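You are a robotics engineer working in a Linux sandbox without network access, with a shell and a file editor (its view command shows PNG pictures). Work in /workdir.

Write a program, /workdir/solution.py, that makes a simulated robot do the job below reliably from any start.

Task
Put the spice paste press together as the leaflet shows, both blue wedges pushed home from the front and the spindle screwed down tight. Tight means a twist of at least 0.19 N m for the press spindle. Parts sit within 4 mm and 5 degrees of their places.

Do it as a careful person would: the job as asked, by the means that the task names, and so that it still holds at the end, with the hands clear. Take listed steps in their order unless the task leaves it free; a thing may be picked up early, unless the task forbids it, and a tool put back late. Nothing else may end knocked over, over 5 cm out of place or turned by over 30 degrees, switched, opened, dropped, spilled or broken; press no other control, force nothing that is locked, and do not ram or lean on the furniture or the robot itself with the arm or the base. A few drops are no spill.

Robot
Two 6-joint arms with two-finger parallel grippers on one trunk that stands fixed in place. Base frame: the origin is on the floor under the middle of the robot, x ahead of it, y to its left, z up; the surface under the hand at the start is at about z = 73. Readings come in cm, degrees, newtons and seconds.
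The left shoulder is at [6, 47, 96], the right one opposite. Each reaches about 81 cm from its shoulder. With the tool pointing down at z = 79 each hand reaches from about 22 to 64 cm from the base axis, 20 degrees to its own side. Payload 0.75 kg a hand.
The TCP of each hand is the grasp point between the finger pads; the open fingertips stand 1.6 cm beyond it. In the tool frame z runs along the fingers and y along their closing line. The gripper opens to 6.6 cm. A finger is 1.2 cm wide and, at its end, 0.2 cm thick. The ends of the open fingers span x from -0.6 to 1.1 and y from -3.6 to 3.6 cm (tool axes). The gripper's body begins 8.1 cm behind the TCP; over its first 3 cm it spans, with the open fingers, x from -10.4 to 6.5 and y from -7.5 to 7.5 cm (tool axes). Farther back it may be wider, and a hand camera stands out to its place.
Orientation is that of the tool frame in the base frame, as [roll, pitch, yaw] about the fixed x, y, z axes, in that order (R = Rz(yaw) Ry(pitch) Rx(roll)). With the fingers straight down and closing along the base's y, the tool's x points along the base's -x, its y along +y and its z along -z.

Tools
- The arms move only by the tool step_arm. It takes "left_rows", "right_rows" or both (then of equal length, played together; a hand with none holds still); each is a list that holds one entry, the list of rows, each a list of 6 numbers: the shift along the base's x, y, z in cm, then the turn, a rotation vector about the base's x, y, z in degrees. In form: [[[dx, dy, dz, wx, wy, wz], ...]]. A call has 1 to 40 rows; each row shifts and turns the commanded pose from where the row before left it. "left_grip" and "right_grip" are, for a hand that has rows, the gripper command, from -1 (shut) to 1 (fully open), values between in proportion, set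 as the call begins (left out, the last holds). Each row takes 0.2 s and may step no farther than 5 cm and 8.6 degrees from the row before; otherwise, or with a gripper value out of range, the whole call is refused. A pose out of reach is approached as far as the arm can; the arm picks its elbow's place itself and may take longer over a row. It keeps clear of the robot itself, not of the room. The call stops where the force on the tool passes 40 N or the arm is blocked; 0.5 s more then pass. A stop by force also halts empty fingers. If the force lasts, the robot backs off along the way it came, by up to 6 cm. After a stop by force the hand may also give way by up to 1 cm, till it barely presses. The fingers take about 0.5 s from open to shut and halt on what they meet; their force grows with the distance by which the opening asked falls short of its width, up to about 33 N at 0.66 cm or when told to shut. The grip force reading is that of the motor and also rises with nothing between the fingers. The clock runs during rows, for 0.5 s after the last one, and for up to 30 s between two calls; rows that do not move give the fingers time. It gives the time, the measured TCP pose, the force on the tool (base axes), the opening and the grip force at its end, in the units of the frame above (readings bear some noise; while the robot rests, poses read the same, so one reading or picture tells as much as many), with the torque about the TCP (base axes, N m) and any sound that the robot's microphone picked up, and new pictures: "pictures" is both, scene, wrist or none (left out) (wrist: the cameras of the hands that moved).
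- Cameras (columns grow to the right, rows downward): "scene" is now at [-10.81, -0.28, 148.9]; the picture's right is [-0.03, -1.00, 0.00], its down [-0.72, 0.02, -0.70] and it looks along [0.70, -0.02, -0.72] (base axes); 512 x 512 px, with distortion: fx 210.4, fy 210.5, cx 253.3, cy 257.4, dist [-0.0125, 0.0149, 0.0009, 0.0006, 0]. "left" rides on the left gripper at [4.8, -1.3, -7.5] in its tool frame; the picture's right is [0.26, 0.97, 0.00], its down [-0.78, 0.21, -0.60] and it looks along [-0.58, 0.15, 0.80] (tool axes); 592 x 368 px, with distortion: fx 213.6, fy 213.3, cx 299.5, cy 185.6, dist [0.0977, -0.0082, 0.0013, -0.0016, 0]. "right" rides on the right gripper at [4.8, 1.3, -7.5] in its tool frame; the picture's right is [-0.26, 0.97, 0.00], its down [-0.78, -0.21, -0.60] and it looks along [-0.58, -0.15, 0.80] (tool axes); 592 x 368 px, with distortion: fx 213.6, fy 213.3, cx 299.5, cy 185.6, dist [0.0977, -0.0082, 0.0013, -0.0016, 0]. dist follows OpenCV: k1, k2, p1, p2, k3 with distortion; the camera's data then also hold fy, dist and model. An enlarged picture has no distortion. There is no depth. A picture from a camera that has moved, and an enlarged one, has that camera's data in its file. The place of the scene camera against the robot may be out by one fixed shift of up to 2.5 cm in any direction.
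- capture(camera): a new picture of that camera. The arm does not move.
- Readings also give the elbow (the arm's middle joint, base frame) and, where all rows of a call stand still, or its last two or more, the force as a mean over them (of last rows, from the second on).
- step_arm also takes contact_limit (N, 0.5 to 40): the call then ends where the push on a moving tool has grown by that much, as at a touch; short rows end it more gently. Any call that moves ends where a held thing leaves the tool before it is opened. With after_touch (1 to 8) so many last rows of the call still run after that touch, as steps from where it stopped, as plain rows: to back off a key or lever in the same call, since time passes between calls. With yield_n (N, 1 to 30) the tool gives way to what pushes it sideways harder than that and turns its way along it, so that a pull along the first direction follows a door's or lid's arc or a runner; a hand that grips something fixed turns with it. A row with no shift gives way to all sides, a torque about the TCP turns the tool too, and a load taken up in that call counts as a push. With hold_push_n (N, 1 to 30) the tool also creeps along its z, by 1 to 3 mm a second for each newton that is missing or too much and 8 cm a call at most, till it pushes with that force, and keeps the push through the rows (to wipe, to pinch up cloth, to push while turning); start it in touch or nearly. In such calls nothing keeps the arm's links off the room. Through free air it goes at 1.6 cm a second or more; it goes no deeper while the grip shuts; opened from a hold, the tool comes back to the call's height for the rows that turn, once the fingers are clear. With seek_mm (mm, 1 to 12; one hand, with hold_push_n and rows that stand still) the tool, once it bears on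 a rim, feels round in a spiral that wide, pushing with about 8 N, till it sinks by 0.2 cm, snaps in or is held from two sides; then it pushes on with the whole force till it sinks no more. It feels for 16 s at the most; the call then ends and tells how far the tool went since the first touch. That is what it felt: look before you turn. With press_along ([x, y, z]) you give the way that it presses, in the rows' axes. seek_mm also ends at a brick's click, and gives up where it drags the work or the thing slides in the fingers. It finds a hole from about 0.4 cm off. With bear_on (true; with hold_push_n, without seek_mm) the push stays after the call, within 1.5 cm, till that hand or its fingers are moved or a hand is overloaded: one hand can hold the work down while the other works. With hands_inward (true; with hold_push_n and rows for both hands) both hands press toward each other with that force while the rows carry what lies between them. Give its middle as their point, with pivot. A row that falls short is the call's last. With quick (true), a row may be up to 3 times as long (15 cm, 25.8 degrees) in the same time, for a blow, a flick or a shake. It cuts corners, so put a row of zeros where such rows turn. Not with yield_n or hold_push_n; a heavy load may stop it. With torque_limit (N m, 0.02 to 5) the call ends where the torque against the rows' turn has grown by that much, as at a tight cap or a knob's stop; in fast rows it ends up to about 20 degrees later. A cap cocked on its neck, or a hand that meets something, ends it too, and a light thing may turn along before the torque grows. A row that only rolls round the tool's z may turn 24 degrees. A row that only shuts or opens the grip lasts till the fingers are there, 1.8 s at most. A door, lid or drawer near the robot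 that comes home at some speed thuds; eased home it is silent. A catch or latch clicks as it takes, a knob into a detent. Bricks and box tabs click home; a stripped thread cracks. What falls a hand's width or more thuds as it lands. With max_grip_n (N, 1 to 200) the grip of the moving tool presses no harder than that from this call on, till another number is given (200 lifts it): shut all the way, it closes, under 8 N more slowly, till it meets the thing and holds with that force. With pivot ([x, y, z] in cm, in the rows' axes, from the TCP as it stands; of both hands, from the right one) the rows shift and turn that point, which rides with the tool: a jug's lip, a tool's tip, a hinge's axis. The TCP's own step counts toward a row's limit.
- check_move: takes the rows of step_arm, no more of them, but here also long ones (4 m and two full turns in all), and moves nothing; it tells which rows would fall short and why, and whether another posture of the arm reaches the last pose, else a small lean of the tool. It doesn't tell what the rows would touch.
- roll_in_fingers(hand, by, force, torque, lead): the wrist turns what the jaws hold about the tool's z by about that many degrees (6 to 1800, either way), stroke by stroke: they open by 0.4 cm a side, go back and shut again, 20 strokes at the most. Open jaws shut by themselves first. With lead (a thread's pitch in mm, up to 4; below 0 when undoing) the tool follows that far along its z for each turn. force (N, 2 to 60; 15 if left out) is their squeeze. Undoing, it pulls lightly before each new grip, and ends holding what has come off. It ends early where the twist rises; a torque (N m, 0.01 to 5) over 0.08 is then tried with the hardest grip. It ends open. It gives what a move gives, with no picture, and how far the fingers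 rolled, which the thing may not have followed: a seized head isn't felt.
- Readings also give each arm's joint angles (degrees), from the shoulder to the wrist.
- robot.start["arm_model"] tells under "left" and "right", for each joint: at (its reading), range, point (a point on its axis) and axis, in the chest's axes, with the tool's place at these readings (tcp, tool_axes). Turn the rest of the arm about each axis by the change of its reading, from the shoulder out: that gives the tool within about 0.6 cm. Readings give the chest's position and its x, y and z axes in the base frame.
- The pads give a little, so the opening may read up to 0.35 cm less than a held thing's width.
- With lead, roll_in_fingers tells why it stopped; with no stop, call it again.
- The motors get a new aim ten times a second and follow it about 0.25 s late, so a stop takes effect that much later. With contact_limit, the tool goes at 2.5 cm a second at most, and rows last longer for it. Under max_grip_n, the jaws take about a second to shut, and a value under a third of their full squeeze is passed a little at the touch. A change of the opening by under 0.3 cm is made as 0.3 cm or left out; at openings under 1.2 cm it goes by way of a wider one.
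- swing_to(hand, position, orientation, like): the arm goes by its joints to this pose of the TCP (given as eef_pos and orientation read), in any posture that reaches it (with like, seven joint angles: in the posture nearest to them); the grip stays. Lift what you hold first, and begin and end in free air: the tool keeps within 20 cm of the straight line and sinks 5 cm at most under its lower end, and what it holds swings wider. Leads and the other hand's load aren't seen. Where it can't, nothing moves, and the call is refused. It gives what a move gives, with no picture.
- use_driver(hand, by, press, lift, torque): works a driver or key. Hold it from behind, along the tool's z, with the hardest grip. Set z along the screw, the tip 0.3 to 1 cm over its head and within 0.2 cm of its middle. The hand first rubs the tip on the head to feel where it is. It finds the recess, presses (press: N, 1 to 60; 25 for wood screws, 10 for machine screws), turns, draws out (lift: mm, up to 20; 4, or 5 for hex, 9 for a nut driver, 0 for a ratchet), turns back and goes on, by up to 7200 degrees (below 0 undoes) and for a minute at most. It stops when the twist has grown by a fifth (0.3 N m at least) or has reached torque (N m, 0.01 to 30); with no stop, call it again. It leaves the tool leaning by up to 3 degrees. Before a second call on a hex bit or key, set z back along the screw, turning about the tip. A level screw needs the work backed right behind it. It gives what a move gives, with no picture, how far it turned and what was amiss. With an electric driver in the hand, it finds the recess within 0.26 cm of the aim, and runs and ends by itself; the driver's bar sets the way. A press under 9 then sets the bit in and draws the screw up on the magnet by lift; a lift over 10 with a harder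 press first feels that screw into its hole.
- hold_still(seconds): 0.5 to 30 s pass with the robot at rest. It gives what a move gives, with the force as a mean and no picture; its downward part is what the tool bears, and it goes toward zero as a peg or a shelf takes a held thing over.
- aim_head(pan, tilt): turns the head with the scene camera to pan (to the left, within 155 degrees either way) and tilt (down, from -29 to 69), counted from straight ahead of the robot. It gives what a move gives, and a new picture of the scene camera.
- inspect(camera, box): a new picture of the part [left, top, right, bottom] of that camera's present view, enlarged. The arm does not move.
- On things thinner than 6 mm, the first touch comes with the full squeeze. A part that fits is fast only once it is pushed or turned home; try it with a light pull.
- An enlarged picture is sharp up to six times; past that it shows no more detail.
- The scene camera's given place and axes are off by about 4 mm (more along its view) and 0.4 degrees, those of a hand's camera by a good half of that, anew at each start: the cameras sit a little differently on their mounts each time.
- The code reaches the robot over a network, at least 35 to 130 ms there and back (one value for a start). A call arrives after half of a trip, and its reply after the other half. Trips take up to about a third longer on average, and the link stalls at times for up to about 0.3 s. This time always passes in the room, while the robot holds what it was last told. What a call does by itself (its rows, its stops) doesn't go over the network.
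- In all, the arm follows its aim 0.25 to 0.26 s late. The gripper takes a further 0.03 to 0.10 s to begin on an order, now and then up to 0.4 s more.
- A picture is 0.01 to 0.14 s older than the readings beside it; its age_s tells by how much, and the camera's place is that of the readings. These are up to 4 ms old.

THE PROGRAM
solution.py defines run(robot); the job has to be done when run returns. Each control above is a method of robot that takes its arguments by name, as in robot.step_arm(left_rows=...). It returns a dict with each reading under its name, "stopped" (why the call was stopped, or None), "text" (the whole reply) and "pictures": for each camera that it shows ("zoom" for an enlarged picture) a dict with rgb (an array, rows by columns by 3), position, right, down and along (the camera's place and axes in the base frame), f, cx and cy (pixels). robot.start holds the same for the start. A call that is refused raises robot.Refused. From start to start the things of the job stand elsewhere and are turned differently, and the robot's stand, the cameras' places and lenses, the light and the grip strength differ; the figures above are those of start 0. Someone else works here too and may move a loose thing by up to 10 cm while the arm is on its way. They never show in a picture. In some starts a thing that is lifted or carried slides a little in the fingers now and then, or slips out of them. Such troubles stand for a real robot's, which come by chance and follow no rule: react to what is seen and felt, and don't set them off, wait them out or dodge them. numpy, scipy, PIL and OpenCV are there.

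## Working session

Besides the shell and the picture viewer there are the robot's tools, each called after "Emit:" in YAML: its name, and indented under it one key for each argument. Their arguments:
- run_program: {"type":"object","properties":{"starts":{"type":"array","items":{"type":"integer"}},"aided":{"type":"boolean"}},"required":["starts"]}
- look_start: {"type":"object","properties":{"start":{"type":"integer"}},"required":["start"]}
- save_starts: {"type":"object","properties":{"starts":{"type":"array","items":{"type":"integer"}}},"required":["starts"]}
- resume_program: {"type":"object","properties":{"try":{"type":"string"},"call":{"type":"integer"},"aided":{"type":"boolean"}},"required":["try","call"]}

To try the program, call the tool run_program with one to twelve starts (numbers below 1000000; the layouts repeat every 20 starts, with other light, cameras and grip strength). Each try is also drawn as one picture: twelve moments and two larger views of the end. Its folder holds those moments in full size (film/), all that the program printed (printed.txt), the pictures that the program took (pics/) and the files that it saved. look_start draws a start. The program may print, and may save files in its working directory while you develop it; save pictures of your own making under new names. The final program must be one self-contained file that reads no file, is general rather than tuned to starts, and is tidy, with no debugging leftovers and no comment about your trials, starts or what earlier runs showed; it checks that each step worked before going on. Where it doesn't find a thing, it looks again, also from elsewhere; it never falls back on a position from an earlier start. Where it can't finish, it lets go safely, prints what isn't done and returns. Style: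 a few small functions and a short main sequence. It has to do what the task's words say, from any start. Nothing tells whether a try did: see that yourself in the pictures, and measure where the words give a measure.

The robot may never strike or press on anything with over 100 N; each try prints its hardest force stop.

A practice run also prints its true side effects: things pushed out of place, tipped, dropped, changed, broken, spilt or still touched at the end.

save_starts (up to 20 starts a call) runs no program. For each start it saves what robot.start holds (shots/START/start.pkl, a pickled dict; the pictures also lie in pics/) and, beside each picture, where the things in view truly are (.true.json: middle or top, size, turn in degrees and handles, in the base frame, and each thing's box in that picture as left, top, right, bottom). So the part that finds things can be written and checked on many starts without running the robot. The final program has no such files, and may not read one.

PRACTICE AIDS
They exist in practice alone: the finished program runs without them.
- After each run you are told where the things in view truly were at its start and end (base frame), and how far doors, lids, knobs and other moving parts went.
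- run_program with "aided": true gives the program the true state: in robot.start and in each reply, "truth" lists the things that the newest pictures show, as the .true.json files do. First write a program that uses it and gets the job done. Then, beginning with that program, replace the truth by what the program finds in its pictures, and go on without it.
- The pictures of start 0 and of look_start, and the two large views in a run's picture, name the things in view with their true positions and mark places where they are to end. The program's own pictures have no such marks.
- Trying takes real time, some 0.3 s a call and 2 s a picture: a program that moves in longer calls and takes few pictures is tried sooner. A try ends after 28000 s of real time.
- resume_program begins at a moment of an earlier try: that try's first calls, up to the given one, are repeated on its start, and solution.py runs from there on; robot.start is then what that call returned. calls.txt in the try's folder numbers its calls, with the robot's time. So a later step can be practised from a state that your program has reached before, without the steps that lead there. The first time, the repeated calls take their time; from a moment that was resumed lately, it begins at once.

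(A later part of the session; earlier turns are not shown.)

Emit:
run_program:
  starts: [8,9,10,11,12,13,14,15,16,17,18,19]

```text
start 8: the program ran to its end; ended at 8 s after 8 calls; force stops 0; side effects: none; picture: runs/032_start8/film.png
truly, at the start (base frame, cm): paste press base middle [57.0, 2.0, 80.7], turned -90.0 degrees; mould frame middle [69.2, 37.5, 75.5], turned -90.0 degrees; long divider middle [59.5, 37.5, 75.5], turned -90.0 degrees; short divider middle [53.8, 37.5, 75.5], turned -90.0 degrees; red press block middle [54.3, -19.2, 76.1], turned -5.0 degrees; red press block middle [53.0, -34.0, 76.1], turned -5.0 degrees; black press block middle [53.7, -26.6, 76.1], turned -5.0 degrees; black press block middle [52.4, -41.3, 76.1], turned -5.0 degrees; pressure plate middle [70.5, -31.8, 74.9], turned -95.0 degrees; press beam middle [62.0, -31.0, 74.9], turned -95.0 degrees; locking wedge middle [56.9, 25.0, 74.7], turned -90.0 degrees; locking wedge middle [56.9, 19.8, 74.7], turned -90.0 degrees; press spindle middle [69.5, 22.0, 77.9], turned -90.0 degrees; parts board middle [62.0, -31.0, 73.4], turned -95.0 degrees
truly, at the end (base frame, cm): paste press base middle [57.0, 2.0, 80.7], turned -90.0 degrees; mould frame middle [69.2, 37.5, 75.5], turned -90.0 degrees; long divider middle [59.5, 37.5, 75.5], turned -90.0 degrees; short divider middle [53.8, 37.5, 75.5], turned -90.0 degrees; red press block middle [54.3, -19.2, 76.1], turned -5.0 degrees; red press block middle [53.0, -34.0, 76.1], turned -5.0 degrees; black press block middle [53.7, -26.6, 76.1], turned -5.0 degrees; black press block middle [52.4, -41.3, 76.1], turned -5.0 degrees; pressure plate middle [70.5, -31.8, 74.9], turned -95.0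 degrees; press beam middle [62.0, -31.0, 74.9], turned -95.0 degrees; locking wedge middle [56.9, 25.0, 74.7], turned -90.0 degrees; locking wedge middle [56.9, 19.8, 74.7], turned -90.0 degrees; press spindle middle [69.5, 22.0, 77.9], turned -90.0 degrees

start 9: the program ran to its end; ended at 8 s after 8 calls; force stops 0; side effects: none; picture: runs/032_start9/film.png
truly, at the start (base frame, cm): paste press base middle [52.0, 7.0, 80.7], turned -90.0 degrees; mould frame middle [64.2, 42.5, 75.5], turned -90.0 degrees; long divider middle [54.5, 42.5, 75.5], turned -90.0 degrees; short divider middle [48.8, 42.5, 75.5], turned -90.0 degrees; red press block middle [49.4, -13.2, 76.1], turned -2.0 degrees; red press block middle [48.9, -28.0, 76.1], turned -2.0 degrees; black press block middle [49.1, -20.6, 76.1], turned -2.0 degrees; black press block middle [48.7, -35.4, 76.1], turned -2.0 degrees; pressure plate middle [66.2, -24.9, 74.9], turned -92.0 degrees; press beam middle [57.7, -24.6, 74.9], turned -92.0 degrees; locking wedge middle [51.9, 30.0, 74.7], turned -90.0 degrees; locking wedge middle [51.9, 24.8, 74.7], turned -90.0 degrees; press spindle middle [64.5, 27.0, 77.9], turned -90.0 degrees; parts board middle [57.7, -24.6, 73.4], turned -92.0 degrees
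truly, at the end (base frame, cm): paste press base middle [52.0, 7.0, 80.7], turned -90.0 degrees; mould frame middle [64.2, 42.5, 75.5], turned -90.0 degrees; long divider middle [54.5, 42.5, 75.5], turned -90.0 degrees; short divider middle [48.8, 42.5, 75.5], turned -90.0 degrees; red press block middle [49.4, -13.2, 76.1], turned -2.0 degrees; red press block middle [48.9, -28.0, 76.1], turned -2.0 degrees; black press block middle [49.1, -20.6, 76.1], turned -2.0 degrees; black press block middle [48.7, -35.4, 76.1], turned -2.0 degrees; pressure plate middle [66.2, -24.9, 74.9], turned -92.0 degrees; press beam middle [57.7, -24.6, 74.9], turned -92.0 degrees; locking wedge middle [51.9, 30.0, 74.7], turned -90.0 degrees; locking wedge middle [51.9, 24.8, 74.7], turned -90.0 degrees; press spindle middle [64.5, 27.0, 77.9], turned -90.0 degrees

start 10: the program ran to its end; ended at 10 s after 9 calls; force stops 0; side effects: none; picture: runs/032_start10/film.png
truly, at the start (base frame, cm): paste press base middle [52.0, 7.0, 80.7], turned -90.0 degrees; mould frame middle [64.2, 42.5, 75.5], turned -90.0 degrees; long divider middle [54.5, 42.5, 75.5], turned -90.0 degrees; short divider middle [48.8, 42.5, 75.5], turned -90.0 degrees; red press block middle [48.8, -12.5, 76.1], turned -2.0 degrees; red press block middle [48.3, -27.3, 76.1], turned -2.0 degrees; black press block middle [48.6, -19.9, 76.1], turned -2.0 degrees; black press block middle [48.0, -34.7, 76.1], turned -2.0 degrees; pressure plate middle [65.6, -24.2, 74.9], turned -92.0 degrees; press beam middle [57.1, -23.9, 74.9], turned -92.0 degrees; locking wedge middle [51.9, 30.0, 74.7], turned -90.0 degrees; locking wedge middle [51.9, 24.8, 74.7], turned -90.0 degrees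; press spindle middle [64.5, 27.0, 77.9], turned -90.0 degrees
truly, at the end (base frame, cm): paste press base middle [52.0, 7.0, 80.7], turned -90.0 degrees; mould frame middle [64.2, 42.5, 75.5], turned -90.0 degrees; long divider middle [54.5, 42.5, 75.5], turned -90.0 degrees; short divider middle [48.8, 42.5, 75.5], turned -90.0 degrees; red press block middle [48.8, -12.5, 76.1], turned -2.0 degrees; red press block middle [48.3, -27.3, 76.1], turned -2.0 degrees; black press block middle [48.6, -19.9, 76.1], turned -2.0 degrees; black press block middle [48.0, -34.7, 76.1], turned -2.0 degrees; pressure plate middle [65.6, -24.2, 74.9], turned -92.0 degrees; press beam middle [57.1, -23.9, 74.9], turned -92.0 degrees; locking wedge middle [51.9, 30.0, 74.7], turned -90.0 degrees; locking wedge middle [51.9, 24.8, 74.7], turned -90.0 degrees; press spindle middle [64.5, 27.0, 77.9], turned -90.0 degrees

start 11: the program ran to its end; ended at 9 s after 8 calls; force stops 0; side effects: none; picture: runs/032_start11/film.png
truly, at the start (base frame, cm): paste press base middle [57.0, 2.0, 80.7], turned -90.0 degrees; mould frame middle [69.2, 37.5, 75.5], turned -90.0 degrees; long divider middle [59.5, 37.5, 75.5], turned -90.0 degrees; short divider middle [53.8, 37.5, 75.5], turned -90.0 degrees; red press block middle [55.2, -17.7, 76.1], turned -7.0 degrees; red press block middle [53.4, -32.4, 76.1], turned -7.0 degrees; black press block middle [54.3, -25.1, 76.1], turned -7.0 degrees; black press block middle [52.5, -39.7, 76.1], turned -7.0 degrees; pressure plate middle [70.9, -30.7, 74.9], turned -97.0 degrees; press beam middle [62.5, -29.7, 74.9], turned -97.0 degrees; locking wedge middle [56.9, 25.0, 74.7], turned -90.0 degrees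; locking wedge middle [56.9, 19.8, 74.7], turned -90.0 degrees; press spindle middle [69.5, 22.0, 77.9], turned -90.0 degrees; parts board middle [63.0, 31.5, 75.4], turned -90.0 degrees
truly, at the end (base frame, cm): paste press base middle [57.0, 2.0, 80.7], turned -90.0 degrees; mould frame middle [69.2, 37.5, 75.5], turned -90.0 degrees; long divider middle [59.5, 37.5, 75.5], turned -90.0 degrees; short divider middle [53.8, 37.5, 75.5], turned -90.0 degrees; red press block middle [55.2, -17.7, 76.1], turned -7.0 degrees; red press block middle [53.4, -32.4, 76.1], turned -7.0 degrees; black press block middle [54.3, -25.1, 76.1], turned -7.0 degrees; black press block middle [52.5, -39.7, 76.1], turned -7.0 degrees; pressure plate middle [70.9, -30.7, 74.9], turned -97.0 degrees; press beam middle [62.5, -29.7, 74.9], turned -97.0 degrees; locking wedge middle [56.9, 25.0, 74.7], turned -90.0 degrees; locking wedge middle [56.9, 19.8, 74.7], turned -90.0 degrees; press spindle middle [69.5, 22.0, 77.9], turned -90.0 degrees

start 12: the program ran to its end; ended at 10 s after 9 calls; force stops 0; side effects: none; picture: runs/032_start12/film.png
truly, at the start (base frame, cm): paste press base middle [52.0, 2.0, 80.7], turned -90.0 degrees; mould frame middle [64.2, 37.5, 75.5], turned -90.0 degrees; long divider middle [54.5, 37.5, 75.5], turned -90.0 degrees; short divider middle [48.8, 37.5, 75.5], turned -90.0 degrees; red press block middle [49.3, -16.4, 76.1], turned 0.0 degrees; red press block middle [49.3, -31.2, 76.1], turned 0.0 degrees; black press block middle [49.3, -23.8, 76.1], turned 0.0 degrees; black press block middle [49.3, -38.6, 76.1], turned 0.0 degrees; pressure plate middle [66.5, -27.5, 74.9], turned -90.0 degrees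; press beam middle [58.0, -27.5, 74.9], turned -90.0 degrees; locking wedge middle [51.9, 25.0, 74.7], turned -90.0 degrees; locking wedge middle [51.9, 19.8, 74.7], turned -90.0 degrees; press spindle middle [64.5, 22.0, 77.9], turned -90.0 degrees; parts board middle [58.0, 31.5, 75.4], turned -90.0 degrees; parts board middle [58.0, -27.5, 73.4], turned -90.0 degrees
truly, at the end (base frame, cm): paste press base middle [52.0, 2.0, 80.7], turned -90.0 degrees; mould frame middle [64.2, 37.5, 75.5], turned -90.0 degrees; long divider middle [54.5, 37.5, 75.5], turned -90.0 degrees; short divider middle [48.8, 37.5, 75.5], turned -90.0 degrees; red press block middle [49.3, -16.4, 76.1], turned 0.0 degrees; red press block middle [49.3, -31.2, 76.1], turned 0.0 degrees; black press block middle [49.3, -23.8, 76.1], turned 0.0 degrees; black press block middle [49.3, -38.6, 76.1], turned 0.0 degrees; pressure plate middle [66.5, -27.5, 74.9], turned -90.0 degrees; press beam middle [58.0, -27.5, 74.9], turned -90.0 degrees; locking wedge middle [51.9, 25.0, 74.7], turned -90.0 degrees; locking wedge middle [51.9, 19.8, 74.7], turned -90.0 degrees; press spindle middle [64.5, 22.0, 77.9], turned -90.0 degrees

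start 13: the program ran to its end; ended at 8 s after 8 calls; force stops 0; side effects: none; picture: runs/032_start13/film.png
truly, at the start (base frame, cm): paste press base middle [52.0, -3.0, 80.7], turned -90.0 degrees; mould frame middle [64.2, 32.5, 75.5], turned -90.0 degrees; long divider middle [54.5, 32.5, 75.5], turned -90.0 degrees; short divider middle [48.8, 32.5, 75.5], turned -90.0 degrees; red press block middle [49.4, -24.4, 76.1], turned -2.0 degrees; red press block middle [49.0, -39.2, 76.1], turned -2.0 degrees; black press block middle [49.2, -31.8, 76.1], turned -2.0 degrees; black press block middle [48.8, -46.6, 76.1], turned -2.0 degrees; pressure plate middle [66.3, -35.9, 74.9], turned -92.0 degrees; press beam middle [57.8, -35.7, 74.9], turned -92.0 degrees; locking wedge middle [51.9, 20.0, 74.7], turned -90.0 degrees; locking wedge middle [51.9, 14.8, 74.7], turned -90.0 degrees; press spindle middle [64.5, 17.0, 77.9], turned -90.0 degrees; parts board middle [57.8, -35.7, 73.4], turned -92.0 degrees; parts board middle [58.0, 26.5, 75.4], turned -90.0 degrees
truly, at the end (base frame, cm): paste press base middle [52.0, -3.0, 80.7], turned -90.0 degrees; mould frame middle [64.2, 32.5, 75.5], turned -90.0 degrees; long divider middle [54.5, 32.5, 75.5], turned -90.0 degrees; short divider middle [48.8, 32.5, 75.5], turned -90.0 degrees; red press block middle [49.4, -24.4, 76.1], turned -2.0 degrees; red press block middle [49.0, -39.2, 76.1], turned -2.0 degrees; black press block middle [49.2, -31.8, 76.1], turned -2.0 degrees; black press block middle [48.8, -46.6, 76.1], turned -2.0 degrees; pressure plate middle [66.3, -35.9, 74.9], turned -92.0 degrees; press beam middle [57.8, -35.7, 74.9], turned -92.0 degrees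; locking wedge middle [51.9, 20.0, 74.7], turned -90.0 degrees; locking wedge middle [51.9, 14.8, 74.7], turned -90.0 degrees; press spindle middle [64.5, 17.0, 77.9], turned -90.0 degrees

start 14: the program ran to its end; ended at 9 s after 8 calls; force stops 0; side effects: none; picture: runs/032_start14/film.png
truly, at the start (base frame, cm): paste press base middle [57.0, 2.0, 80.7], turned -90.0 degrees; mould frame middle [69.2, 37.5, 75.5], turned -90.0 degrees; long divider middle [59.5, 37.5, 75.5], turned -90.0 degrees; short divider middle [53.8, 37.5, 75.5], turned -90.0 degrees; red press block middle [54.4, -20.3, 76.1], turned -1.0 degrees; red press block middle [54.1, -35.0, 76.1], turned -1.0 degrees; black press block middle [54.3, -27.7, 76.1], turned -1.0 degrees; black press block middle [54.0, -42.4, 76.1], turned -1.0 degrees; pressure plate middle [71.4, -31.7, 74.9], turned -91.0 degrees; press beam middle [62.9, -31.5, 74.9], turned -91.0 degrees; locking wedge middle [56.9, 25.0, 74.7], turned -90.0 degrees; locking wedge middle [56.9, 19.8, 74.7], turned -90.0 degrees; press spindle middle [69.5, 22.0, 77.9], turned -90.0 degrees; parts board middle [63.0, 31.5, 75.4], turned -90.0 degrees
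truly, at the end (base frame, cm): paste press base middle [57.0, 2.0, 80.7], turned -90.0 degrees; mould frame middle [69.2, 37.5, 75.5], turned -90.0 degrees; long divider middle [59.5, 37.5, 75.5], turned -90.0 degrees; short divider middle [53.8, 37.5, 75.5], turned -90.0 degrees; red press block middle [54.4, -20.3, 76.1], turned -1.0 degrees; red press block middle [54.1, -35.0, 76.1], turned -1.0 degrees; black press block middle [54.3, -27.7, 76.1], turned -1.0 degrees; black press block middle [54.0, -42.4, 76.1], turned -1.0 degrees; pressure plate middle [71.4, -31.7, 74.9], turned -91.0 degrees; press beam middle [62.9, -31.5, 74.9], turned -91.0 degrees; locking wedge middle [56.9, 25.0, 74.7], turned -90.0 degrees; locking wedge middle [56.9, 19.8, 74.7], turned -90.0 degrees; press spindle middle [69.5, 22.0, 77.9], turned -90.0 degrees

start 15: the program ran to its end; ended at 8 s after 8 calls; force stops 0; side effects: none; picture: runs/032_start15/film.png
truly, at the start (base frame, cm): paste press base middle [52.0, 2.0, 80.7], turned -90.0 degrees; mould frame middle [64.2, 37.5, 75.5], turned -90.0 degrees; long divider middle [54.5, 37.5, 75.5], turned -90.0 degrees; short divider middle [48.8, 37.5, 75.5], turned -90.0 degrees; red press block middle [49.3, -16.4, 76.1], turned 0.0 degrees; red press block middle [49.3, -31.2, 76.1], turned 0.0 degrees; black press block middle [49.3, -23.8, 76.1], turned 0.0 degrees; black press block middle [49.3, -38.6, 76.1], turned 0.0 degrees; pressure plate middle [66.5, -27.5, 74.9], turned -90.0 degrees; press beam middle [58.0, -27.5, 74.9], turned -90.0 degrees; locking wedge middle [51.9, 25.0, 74.7], turned -90.0 degrees; locking wedge middle [51.9, 19.8, 74.7], turned -90.0 degrees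; press spindle middle [64.5, 22.0, 77.9], turned -90.0 degrees; parts board middle [58.0, 31.5, 75.4], turned -90.0 degrees
truly, at the end (base frame, cm): paste press base middle [52.0, 2.0, 80.7], turned -90.0 degrees; mould frame middle [64.2, 37.5, 75.5], turned -90.0 degrees; long divider middle [54.5, 37.5, 75.5], turned -90.0 degrees; short divider middle [48.8, 37.5, 75.5], turned -90.0 degrees; red press block middle [49.3, -16.4, 76.1], turned 0.0 degrees; red press block middle [49.3, -31.2, 76.1], turned 0.0 degrees; black press block middle [49.3, -23.8, 76.1], turned 0.0 degrees; black press block middle [49.3, -38.6, 76.1], turned 0.0 degrees; pressure plate middle [66.5, -27.5, 74.9], turned -90.0 degrees; press beam middle [58.0, -27.5, 74.9], turned -90.0 degrees; locking wedge middle [51.9, 25.0, 74.7], turned -90.0 degrees; locking wedge middle [51.9, 19.8, 74.7], turned -90.0 degrees; press spindle middle [64.5, 22.0, 77.9], turned -90.0 degrees

start 16: the program ran to its end; ended at 8 s after 8 calls; force stops 0; side effects: none; picture: runs/032_start16/film.png
truly, at the start (base frame, cm): paste press base middle [52.0, 2.0, 80.7], turned -90.0 degrees; mould frame middle [64.2, 37.5, 75.5], turned -90.0 degrees; long divider middle [54.5, 37.5, 75.5], turned -90.0 degrees; short divider middle [48.8, 37.5, 75.5], turned -90.0 degrees; red press block middle [49.3, -16.4, 76.1], turned 0.0 degrees; red press block middle [49.3, -31.2, 76.1], turned 0.0 degrees; black press block middle [49.3, -23.8, 76.1], turned 0.0 degrees; black press block middle [49.3, -38.6, 76.1], turned 0.0 degrees; pressure plate middle [66.5, -27.5, 74.9], turned -90.0 degrees; press beam middle [58.0, -27.5, 74.9], turned -90.0 degrees; locking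 wedge middle [51.9, 25.0, 74.7], turned -90.0 degrees; locking wedge middle [51.9, 19.8, 74.7], turned -90.0 degrees; press spindle middle [64.5, 22.0, 77.9], turned -90.0 degrees; parts board middle [58.0, 31.5, 75.4], turned -90.0 degrees; parts board middle [58.0, -27.5, 73.4], turned -90.0 degrees
truly, at the end (base frame, cm): paste press base middle [52.0, 2.0, 80.7], turned -90.0 degrees; mould frame middle [64.2, 37.5, 75.5], turned -90.0 degrees; long divider middle [54.5, 37.5, 75.5], turned -90.0 degrees; short divider middle [48.8, 37.5, 75.5], turned -90.0 degrees; red press block middle [49.3, -16.4, 76.1], turned 0.0 degrees; red press block middle [49.3, -31.2, 76.1], turned 0.0 degrees; black press block middle [49.3, -23.8, 76.1], turned 0.0 degrees; black press block middle [49.3, -38.6, 76.1], turned 0.0 degrees; pressure plate middle [66.5, -27.5, 74.9], turned -90.0 degrees; press beam middle [58.0, -27.5, 74.9], turned -90.0 degrees; locking wedge middle [51.9, 25.0, 74.7], turned -90.0 degrees; locking wedge middle [51.9, 19.8, 74.7], turned -90.0 degrees; press spindle middle [64.5, 22.0, 77.9], turned -90.0 degrees

start 17: the program ran to its end; ended at 10 s after 9 calls; force stops 0; side effects: none; picture: runs/032_start17/film.png
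truly, at the start (base frame, cm): paste press base middle [57.0, 2.0, 80.7], turned -90.0 degrees; mould frame middle [69.2, 37.5, 75.5], turned -90.0 degrees; long divider middle [59.5, 37.5, 75.5], turned -90.0 degrees; short divider middle [53.8, 37.5, 75.5], turned -90.0 degrees; red press block middle [55.0, -19.9, 76.1], turned -8.0 degrees; red press block middle [53.0, -34.5, 76.1], turned -8.0 degrees; black press block middle [54.0, -27.2, 76.1], turned -8.0 degrees; black press block middle [52.0, -41.9, 76.1], turned -8.0 degrees; pressure plate middle [70.5, -33.2, 74.9], turned -98.0 degrees; press beam middle [62.1, -32.0, 74.9], turned -98.0 degrees; locking wedge middle [56.9, 25.0, 74.7], turned -90.0 degrees; locking wedge middle [56.9, 19.8, 74.7], turned -90.0 degrees; press spindle middle [69.5, 22.0, 77.9], turned -90.0 degrees
truly, at the end (base frame, cm): paste press base middle [57.0, 2.0, 80.7], turned -90.0 degrees; mould frame middle [69.2, 37.5, 75.5], turned -90.0 degrees; long divider middle [59.5, 37.5, 75.5], turned -90.0 degrees; short divider middle [53.8, 37.5, 75.5], turned -90.0 degrees; red press block middle [55.0, -19.9, 76.1], turned -8.0 degrees; red press block middle [53.0, -34.5, 76.1], turned -8.0 degrees; black press block middle [54.0, -27.2, 76.1], turned -8.0 degrees; black press block middle [52.0, -41.9, 76.1], turned -8.0 degrees; pressure plate middle [70.5, -33.2, 74.9], turned -98.0 degrees; press beam middle [62.1, -32.0, 74.9], turned -98.0 degrees; locking wedge middle [56.9, 25.0, 74.7], turned -90.0 degrees; locking wedge middle [56.9, 19.8, 74.7], turned -90.0 degrees; press spindle middle [69.5, 22.0, 77.9], turned -90.0 degrees

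start 18: the program ran to its end; ended at 8 s after 8 calls; force stops 0; side effects: none; picture: runs/032_start18/film.png
truly, at the start (base frame, cm): paste press base middle [52.0, 2.0, 80.7], turned -90.0 degrees; mould frame middle [64.2, 37.5, 75.5], turned -90.0 degrees; long divider middle [54.5, 37.5, 75.5], turned -90.0 degrees; short divider middle [48.8, 37.5, 75.5], turned -90.0 degrees; red press block middle [49.3, -16.4, 76.1], turned 0.0 degrees; red press block middle [49.3, -31.2, 76.1], turned 0.0 degrees; black press block middle [49.3, -23.8, 76.1], turned 0.0 degrees; black press block middle [49.3, -38.6, 76.1], turned 0.0 degrees; pressure plate middle [66.5, -27.5, 74.9], turned -90.0 degrees; press beam middle [58.0, -27.5, 74.9], turned -90.0 degrees; locking wedge middle [51.9, 25.0, 74.7], turned -90.0 degrees; locking wedge middle [51.9, 19.8, 74.7], turned -90.0 degrees; press spindle middle [64.5, 22.0, 77.9], turned -90.0 degrees; parts board middle [58.0, -27.5, 73.4], turned -90.0 degrees
truly, at the end (base frame, cm): paste press base middle [52.0, 2.0, 80.7], turned -90.0 degrees; mould frame middle [64.2, 37.5, 75.5], turned -90.0 degrees; long divider middle [54.5, 37.5, 75.5], turned -90.0 degrees; short divider middle [48.8, 37.5, 75.5], turned -90.0 degrees; red press block middle [49.3, -16.4, 76.1], turned 0.0 degrees; red press block middle [49.3, -31.2, 76.1], turned 0.0 degrees; black press block middle [49.3, -23.8, 76.1], turned 0.0 degrees; black press block middle [49.3, -38.6, 76.1], turned 0.0 degrees; pressure plate middle [66.5, -27.5, 74.9], turned -90.0 degrees; press beam middle [58.0, -27.5, 74.9], turned -90.0 degrees; locking wedge middle [51.9, 25.0, 74.7], turned -90.0 degrees; locking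 wedge middle [51.9, 19.8, 74.7], turned -90.0 degrees; press spindle middle [64.5, 22.0, 77.9], turned -90.0 degrees

start 19: the program ran to its end; ended at 10 s after 9 calls; force stops 0; side effects: none; picture: runs/032_start19/film.png
truly, at the start (base frame, cm): paste press base middle [52.0, 2.0, 80.7], turned -90.0 degrees; mould frame middle [64.2, 37.5, 75.5], turned -90.0 degrees; long divider middle [54.5, 37.5, 75.5], turned -90.0 degrees; short divider middle [48.8, 37.5, 75.5], turned -90.0 degrees; red press block middle [49.3, -16.4, 76.1], turned 0.0 degrees; red press block middle [49.3, -31.2, 76.1], turned 0.0 degrees; black press block middle [49.3, -23.8, 76.1], turned 0.0 degrees; black press block middle [49.3, -38.6, 76.1], turned 0.0 degrees; pressure plate middle [66.5, -27.5, 74.9], turned -90.0 degrees; press beam middle [58.0, -27.5, 74.9], turned -90.0 degrees; locking wedge middle [51.9, 25.0, 74.7], turned -90.0 degrees; locking wedge middle [51.9, 19.8, 74.7], turned -90.0 degrees; press spindle middle [64.5, 22.0, 77.9], turned -90.0 degrees; parts board middle [58.0, -27.5, 73.4], turned -90.0 degrees; parts board middle [58.0, 31.5, 75.4], turned -90.0 degrees
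truly, at the end (base frame, cm): paste press base middle [52.0, 2.0, 80.7], turned -90.0 degrees; mould frame middle [64.2, 37.5, 75.5], turned -90.0 degrees; long divider middle [54.5, 37.5, 75.5], turned -90.0 degrees; short divider middle [48.8, 37.5, 75.5], turned -90.0 degrees; red press block middle [49.3, -16.4, 76.1], turned 0.0 degrees; red press block middle [49.3, -31.2, 76.1], turned 0.0 degrees; black press block middle [49.3, -23.8, 76.1], turned 0.0 degrees; black press block middle [49.3, -38.6, 76.1], turned 0.0 degrees; pressure plate middle [66.5, -27.5, 74.9], turned -90.0 degrees; press beam middle [58.0, -27.5, 74.9], turned -90.0 degrees; locking wedge middle [51.9, 25.0, 74.7], turned -90.0 degrees; locking wedge middle [51.9, 19.8, 74.7], turned -90.0 degrees; press spindle middle [64.5, 22.0, 77.9], turned -90.0 degrees
```

```bash
cd /workdir; ls; ls src dev; wc -l src/*.py
```

```text
dev
pics
runs
shots
solution.py
src
start0
dev:
D.json
build.py
calls.py
debug.py
draw.py
ed.py
fit_kf.py
fit_lag.py
fric.py
hdr.py
lib.py
m.py
mont.py
offline.py
pecks.py
plan.py
plot.py
pmodels.py
replay.py
t1.py
t2.py
t3.py

src:
a_geom.py
b_models.py
c_see.py
d_arm.py
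e_cell.py
f_plan.py
g_job.py
  208 src/a_geom.py
  155 src/b_models.py
  264 src/c_see.py
  154 src/d_arm.py
  222 src/e_cell.py
  103 src/f_plan.py
  315 src/g_job.py
 1421 total
```

```bash
cd /workdir; cat src/a_geom.py src/b_models.py
```

```text
import itertools

import cv2
import numpy as np
from scipy.linalg import block_diag
from scipy.spatial import ConvexHull
from scipy.spatial.transform import Rotation


class Failed(Exception):
    """A step could not be done."""


class Lost(Failed):
    """Things are not as they were taken to be."""


# ---------------------------------------------------------------- poses (4 x 4, cm and degrees)

X, Y, Z = np.eye(3)


def pose(shift=(0, 0, 0), turn=(0, 0, 0)):
    T = np.eye(4)
    T[:3, :3] = cv2.Rodrigues(np.radians(np.array(turn, float)))[0]
    T[:3, 3] = shift
    return T


def at(x=0.0, y=0.0, z=0.0):
    return pose((x, y, z))


def rot(x=0.0, y=0.0, z=0.0):
    return pose(turn=(x, y, z))


def inv(T):
    return np.linalg.inv(T)


def apply(T, points):
    return np.asarray(points, float) @ T[:3, :3].T + T[:3, 3]


def twist(T):
    """The shift and the rotation vector of a pose."""
    return np.r_[T[:3, 3], Rotation.from_matrix(T[:3, :3]).as_rotvec(degrees=True)]


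def step_between(A, B):
    """The shift and the turn, in the base's axes, that lead from pose A to pose B."""
    return np.r_[B[:3, 3] - A[:3, 3], twist(B @ inv(A))[3:]]


def stepped(T, step):
    """Pose T shifted, and turned about its own origin, in the base's axes."""
    moved = pose(turn=step[3:]) @ T
    moved[:3, 3] = T[:3, 3] + step[:3]
    return moved


def distance(A, B):
    """How far two poses differ, in cm; ten degrees count as one cm."""
    return norm(norm(step_between(A, B).reshape(2, 3)) * (1, 0.1))


def yaw_of(T):
    return np.degrees(np.arctan2(T[1, 0] - T[0, 1], T[0, 0] + T[1, 1]))


def tilt_of(T):
    return np.degrees(np.arccos(np.clip(T[2, 2], -1, 1)))


def norm(v):
    return np.linalg.norm(v, axis=-1)


def unit(v):
    return v / (norm(v)[..., None] + 1e-12)


# ---------------------------------------------------------------- shapes

class Solid:
    """A convex piece of a part. Its edges are rounded by the given radius."""

    def __init__(self, corners, colour=None, radius=0.0):
        self.corners, self.colour, self.radius = np.array(corners, float), colour, radius
        hull = ConvexHull(self.corners)
        self.planes = hull.equations[np.unique(hull.equations.round(4) + 0.0, axis=0, return_index=True)[1]]
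        self.edges = []
        for face, neighbours in enumerate(hull.neighbors):
            for k, other in enumerate(neighbours):
                n1, n2 = hull.equations[face, :3], hull.equations[other, :3]
                if face < other and n1 @ n2 < 0.9999:
                    self.edges.append((*np.delete(hull.simplices[face], k), n1, n2))


def span(a):
    return (-a, a) if np.isscalar(a) else a


def corners(x, y, z):
    """Corners of a box; each side is a range, or a half width about zero."""
    return list(itertools.product(span(x), span(y), span(z)))


def box(x, y, z, colour=None, radius=0.0):
    return Solid(corners(x, y, z), colour, radius)


def loft(sections, colour=None):
    """The hull of level rectangles, each given by its two sides and its height."""
    return Solid([c for x, y, z in sections for c in corners(x, y, [z])], colour)


def drum(r, z, colour=None, radius=0.0, x=0.0, y=0.0, sides=20):
    a = np.arange(sides) * 2 * np.pi / sides
    return Solid([(x + r * np.cos(t), y + r * np.sin(t), h) for t in a for h in z], colour, radius)


def mirrored(solids, axis):
    flip = np.where(np.arange(3) == "xyz".index(axis), -1, 1)
    return solids + [Solid(s.corners * flip, s.colour, s.radius) for s in solids]


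class Shape:
    """A union of solids, with points sampled along the edges that show on it."""

    def __init__(self, solids, pitch=0.25):
        self.solids = solids
        self.planes = np.vstack([s.planes for s in solids])
        self.first = np.cumsum([0] + [len(s.planes) for s in solids[:-1]])
        self.corners = np.vstack([s.corners for s in solids])
        self.middle = (self.corners.min(0) + self.corners.max(0)) / 2
        self.size = norm(self.corners - self.middle).max()
        rows = []
        for k, s in enumerate(solids):
            for i, j, n1, n2 in s.edges:
                a, b = s.corners[i], s.corners[j]
                count = max(1, int(norm(b - a) / pitch))
                for t in (np.arange(count) + 0.5) / count:
                    rows.append([*(a + t * (b - a)), *unit(b - a), *n1, *n2, k, i, j, t])
        rows = np.array(rows).reshape(-1, 16)
        beside = unit(np.cross(rows[:, 3:6], rows[:, 6:9]))
        around = [rows[:, :3] + 0.02 * (np.cos(a) * rows[:, 6:9] + np.sin(a) * beside)
                  for a in np.arange(0.1, 2 * np.pi, np.pi / 16)]
        filled = sum(self.contains(p) for p in around) / 32
        bend = np.arccos(np.clip((rows[:, 6:9] * rows[:, 9:12]).sum(1), -1, 1)) / (2 * np.pi)
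        convex, hollow = abs(filled - 0.5 + bend) < 0.04, (filled > 0.6) & (filled < 0.9)
        rows, self.hollow = rows[convex | hollow], hollow[convex | hollow]
        self.points, self.along, self.n1, self.n2 = np.split(rows[:, :12], 4, axis=1)
        self.radius = np.array([solids[int(k)].radius for k in rows[:, 12]])
        self.colour = np.array([solids[int(k)].colour for k in rows[:, 12]])
        self.source = rows[:, 12:]
        samples = np.vstack([[s.corners.mean(0) for s in solids], self.corners, self.points])
        self.probes = samples[np.unique(samples // 0.6, axis=0, return_index=True)[1]]

    def distance(self, points):
        """How far points lie outside the shape, at least; below zero inside."""
        heights = points @ self.planes[:, :3].T + self.planes[:, 3]
        return np.maximum.reduceat(heights, self.first, axis=1).min(1)

    def contains(self, points):
        return self.distance(points) < 0

    def hides(self, eye, points, margin=0.0):
        """Which points the shape, grown by the margin, hides from the eye."""
        rays = points - eye
        near = norm(np.cross(unit(rays), self.middle - eye)) < self.size + 2 * margin
        slope = rays[near] @ self.planes[:, :3].T
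        with np.errstate(divide="ignore", invalid="ignore"):
            t = (margin - self.planes[:, :3] @ eye - self.planes[:, 3]) / slope
        enter = np.maximum.reduceat(np.where(slope < 0, t, 0), self.first, axis=1)
        leave = np.minimum.reduceat(np.where(slope >= 0, t, 1), self.first, axis=1)
        near[near] = (np.maximum(enter, 0) < np.minimum(leave, 1)).any(1)
        return near


class Body:
    """A thing, hand or camera, with its pose relative to what carries it."""

    def __init__(self, name, shape=None, local=np.eye(4), parent=None, margin=-0.02):
        self.name, self.shape, self.local, self.parent, self.margin = name, shape, local, parent, margin

    @property
    def world(self):
        return self.parent.world @ self.local if self.parent else self.local

    def put(self, world, parent=None):
        self.parent = parent
        self.local = inv(parent.world) @ world if parent else world

    def rides_on(self, other):
        return self is other or (self.parent is not None and self.parent.rides_on(other))


def clearance(shapes, bodies):
    """The least gap, up to 3 cm, between shapes at their poses and the bodies."""
    gap = 3.0
    for (shape, T), body in itertools.product(shapes, bodies):
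        across = inv(body.world) @ T
        if body.shape.distance(apply(across, [shape.middle]))[0] < shape.size + gap:
            gap = min(gap, body.shape.distance(apply(across, shape.probes)).min(),
                      shape.distance(apply(inv(across), body.shape.probes)).min())
    return gap


# ---------------------------------------------------------------- the press and the hands
# Each part is drawn as it sits in the press: x to the back, y to the left, origin under its middle.

def base_shape():
    def cleat(x, y):
        return loft([(x, y, 3.4), (x, y, 3.95), (np.add(x, (0.2, -0.2)), np.add(y, (0.2, -0.2)), 4.43)], "brass")

    post = [box(1.3, (8.9, 11.1), (3.1, 11.2), "mahogany", 0.1),
            box(0.8, (9.1, 10.9), (11.2, 13.12), "mahogany"),
            box(0.8, (9.1, 9.55), (13.12, 14.02), "mahogany"),
            box(0.8, (10.45, 10.9), (13.12, 14.02), "mahogany"),
            loft([(0.8, (9.1, 10.9), 14.02), (0.8, (9.1, 10.9), 14.7), (0.53, (9.33, 10.67), 15.4)], "mahogany")]
    cleats = mirrored([cleat((5.3, 6.08), (4.53, 6.5)), cleat((2.73, 4.7), (7.6, 8.38))], "x")
    return Shape([box(7, 12, (0, 3.1), "mahogany", 0.3), box(6.6, 8.7, (3.1, 3.4), "black")]
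                 + mirrored(post + cleats, "y"))


def frame_shape():
    sections = ((0.26, 0), (0.26, 3.13), (0.35, 3.4))
    cheeks = [loft([((4.4, 4.8), (slot, 7.1), z) for slot, z in sections], "pine"),
              loft([((slot, 4.4), (6.7, 7.1), z) for slot, z in sections], "pine")]
    return Shape(mirrored([box((4.8, 5.2), 7.5, (0, 3.4), "pine")], "x")
                 + mirrored([box(4.8, (7.1, 7.5), (0, 3.4), "pine")] + mirrored(cheeks, "x"), "y"))


def long_shape():
    return Shape(mirrored([box(0.2, (0.26, 7.05), (0, 3.4), "steel")], "y") + [box(0.2, 0.26, (0, 1.7), "steel")])


def short_shape():
    return Shape(mirrored([box((0.26, 4.75), 0.2, (0, 3.4), "steel")], "x") + [box(0.26, 0.2, (1.7, 3.4), "steel")])


def block_shape(colour):
    return Shape([box(2.0, 3.15, (0, 2.18), colour), box(0.6, 1.6, (2.18, 4.58), colour, 0.12)])


def plate_shape():
    prongs = mirrored(mirrored([box((1.43, 2.4), (8.75, 10.8), (0, 0.7), "steel")], "x"), "y")
    return Shape([box(3.3, 8.75, (0, 0.7), "steel"), drum(1.3, (0.7, 2.28), "brass")] + prongs)


def beam_shape():
    end = [box(2, (10.98, 12.2), (0, 1.98), "mahogany")] + mirrored([box((0.89, 2), (9.01, 10.98), (0, 1.98), "mahogany")], "x")
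    return Shape([box(2, 9.01, (0, 1.98), "mahogany"), drum(1.3, (1.98, 2.3), "brass")] + mirrored(end, "y"))


def wedge_shape():
    shaft = [c for x, y in ((-0.9, 0.35), (2.15, 0.35), (2.9, 0.18)) for c in corners([x], y, (0, 0.7))]
    return Shape([box((-2.9, -0.9), 0.7, (0, 1.9), "blue", 0.1), Solid(shaft, "blue")])


def spindle_shape():
    lobes = [drum(0.78, (4.6, 6.2), "black", 0.15, 1.63 * np.sin(a), 1.63 * np.cos(a), 12)
             for a in np.arange(6) * np.pi / 3]
    return Shape([drum(2.08, (4.6, 6.2), "black", 0.15, sides=24), drum(0.55, (0, 3), "steel"),
                  drum(1.1, (3, 3.4), "steel"), drum(0.55, (3.4, 4.6), "steel")] + lobes)


def finger_shape(side):
    """A finger: its end, drawn closely, and the rest."""
    end = (corners((-0.19, 0.84), (0, side * 0.08), [1.8]) + corners((-1.25, 1.86), [side * 0.28], [-1.5])
           + corners((-0.85, 1.47), [side * 1.55], [-1.5]))
    rest = (((-1.25, 1.86), 1.55, -1.5), ((-1.9, 2.8), 2.3, -3.8), ((-2.1, 3.1), 2.5, -4.8), ((-1.6, 2.6), 2.5, -7))
    return Shape([Solid(end), loft([(x, (side * 0.28, side * thick), z) for x, thick, z in rest])])


def hand_shape(camera_y):
    """The gripper without its fingers: rail, motor, wrist, camera and the housing opposite the camera."""
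    return Shape([box((-2, 2.4), 7.3, (-9.6, -7)), box((-3.8, 2), 2.4, (-14, -8.8)), box(3.2, 3.2, (-23, -14)),
                  box((4.1, 6.4), (camera_y - 1.1, camera_y + 1.1), (-9.3, -7.1)),
                  box((-11.5, -3.8), 2.4, (-14, -9.6))], pitch=0.6)


class Thing(Body):
    """Something on the table. Its turns about z are those that leave it looking the same; its rests
    are the ways it can lie; a grip is a point for the pads, the axis they close along, and the width.
    Rough grips serve only to move it to a better place."""

    def __init__(self, name, shape, turns=(0, 180), rests=(np.eye(4),), grips=(), rough_grips=()):
        super().__init__(name, shape, margin=-0.02)
        self.turns, self.rests, self.grips, self.rough_grips = turns, rests, grips, [*grips, *rough_grips]


class Part(Thing):
    """A part that goes to its seat on its host. It comes from the way out; at the entry, that far
    out, it first meets its guides. Its play is how far it may sit off the seat."""

    way_out, leeway = Z, 0.45                           # it counts as home within the leeway

    def __init__(self, name, shape, host, seat, entry, play=(0.06, 0.06, 0.03, 0.15, 0.15, 0.5), **more):
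        super().__init__(name, shape, **more)
        self.host, self.seat, self.entry, self.play = host, at(*seat), entry, play

    def goal(self, gap=0.0):
        """The pose so far before the seat."""
        return self.host.world @ self.seat @ at(*gap * self.way_out)

    def lead_in(self, held_at):
        """The poses, from its seat, by which it goes into its guides when held at that point."""
        return [at(z=self.entry + 0.35), at(z=self.entry - 0.7)]


class Divider(Part):
    def lead_in(self, held_at):
        """The held end dips into its slot and is laid against the wall; then the other end follows."""
        half = self.shape.corners.max(0) * (1, 1, 0)
        end = np.sign(held_at) * (half == half.max())
        tilt = rot(*np.cross(Z, end) * np.degrees(0.35 / half.max()))
        steps = (0.7, -0.15, tilt), (-0.1, -0.15, tilt), (-0.1, 0.2, tilt), (-0.7, 0.15, rot())
        return [at(*Z * (self.entry + rise) + shift * end) @ turn for rise, shift, turn in steps]


class Wedge(Part):
    way_out, leeway = -X, 0.25

    def lead_in(self, held_at):
        """The tip, held low, is set on the beam and slides along it into the post."""
        tilt = at(x=2.9) @ rot(y=10) @ at(x=-2.9)
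        return [at(-self.entry - gap, 0, rise) @ tilt for gap, rise in ((0.45, 0.35), (0.45, -0.35), (-0.75, -0.35))]


def press_parts():
    """The base, and the parts in the leaflet's order."""
    base = Thing("base", base_shape(), grips=[((0, y, z), axis, width) for y in (-10, 10) for z in (5.3, 6, 6.7)
                                              for axis, width in ((Y, 2.2), (X, 2.6))])
    frame = Part("mould frame", frame_shape(), base, (0, 0, 3.4), 1.05,
                 grips=[((x, y, 3.2), X, 0.8) for x in (-4.8, 4.8) for y in (-2.5, 2.5)]
                 + [((x, y, 3.2), Y, 0.8) for x in (-2.2, 2.2) for y in (-7.1, 7.1)])
    long = Divider("long divider", long_shape(), frame, (0, 0, 0), 3.4, grips=[((0, y, 3.8), X, 0.4) for y in (-2.4, 2.4)])
    short = Divider("short divider", short_shape(), frame, (0, 0, 0), 3.4, grips=[((x, 0, 3.8), Y, 0.4) for x in (-2.1, 2.1)])
    blocks = [Part(colour + " block", block_shape(colour), frame, (x, y, 0), 3.4, grips=[((0, 0, 4.6), X, 1.2)])
              for colour, y in (("red", 3.45), ("black", -3.45)) for x in (2.3, -2.3)]
    plate = Part("pressure plate", plate_shape(), base, (0, 0, 8.0), 3.2, grips=[((0, 0, 2.85), X, 2.6)],
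                 rough_grips=[((0, 0, 2.85), Y, 2.6)])
    beam = Part("beam", beam_shape(), base, (0, 0, 11.2), 4.2, grips=[((0, 0, 2.3), X, 4.0)])
    wedges = [Wedge("wedge", wedge_shape(), base, (0.1, y, 13.2), 3.8, turns=(0,), grips=[((-2, 0, 2.2), Y, 1.4)])
              for y in (-10, 10)]
    spindle = Part("spindle", spindle_shape(), beam, (0, 0, 0.45), 1.85, play=(0.06, 0.06, 0.3, 0.5, 0.5, 10),
                   turns=range(0, 360, 60), rests=[at(z=1)],
                   grips=[((0, 0, 6.4), axis, width) for axis, width in ((X, 4.2), (Y, 4.8))])
    return base, [frame, long, short, *blocks, plate, beam, *wedges, spindle]


def stands(parts):
    """The rails that the dividers stand in at first, and the spindle's holder."""
    def rails(x, y, axis):
        return mirrored([box(x, y, (0, 1.15), "oak", 0.1)], axis)

    solids = {"long divider": rails((0.22, 1.02), 5, "x"), "short divider": rails(3.5, (0.22, 1.02), "y"),
              "spindle": mirrored([box((0.6, 1.78), 1.78, (-1, 2.98), "oak")], "x")
              + mirrored([box(0.6, (0.6, 1.78), (-1, 2.98), "oak")], "y")}
    return [Body("stand", Shape(solids[part.name]), parent=part) for part in parts if part.name in solids]
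```

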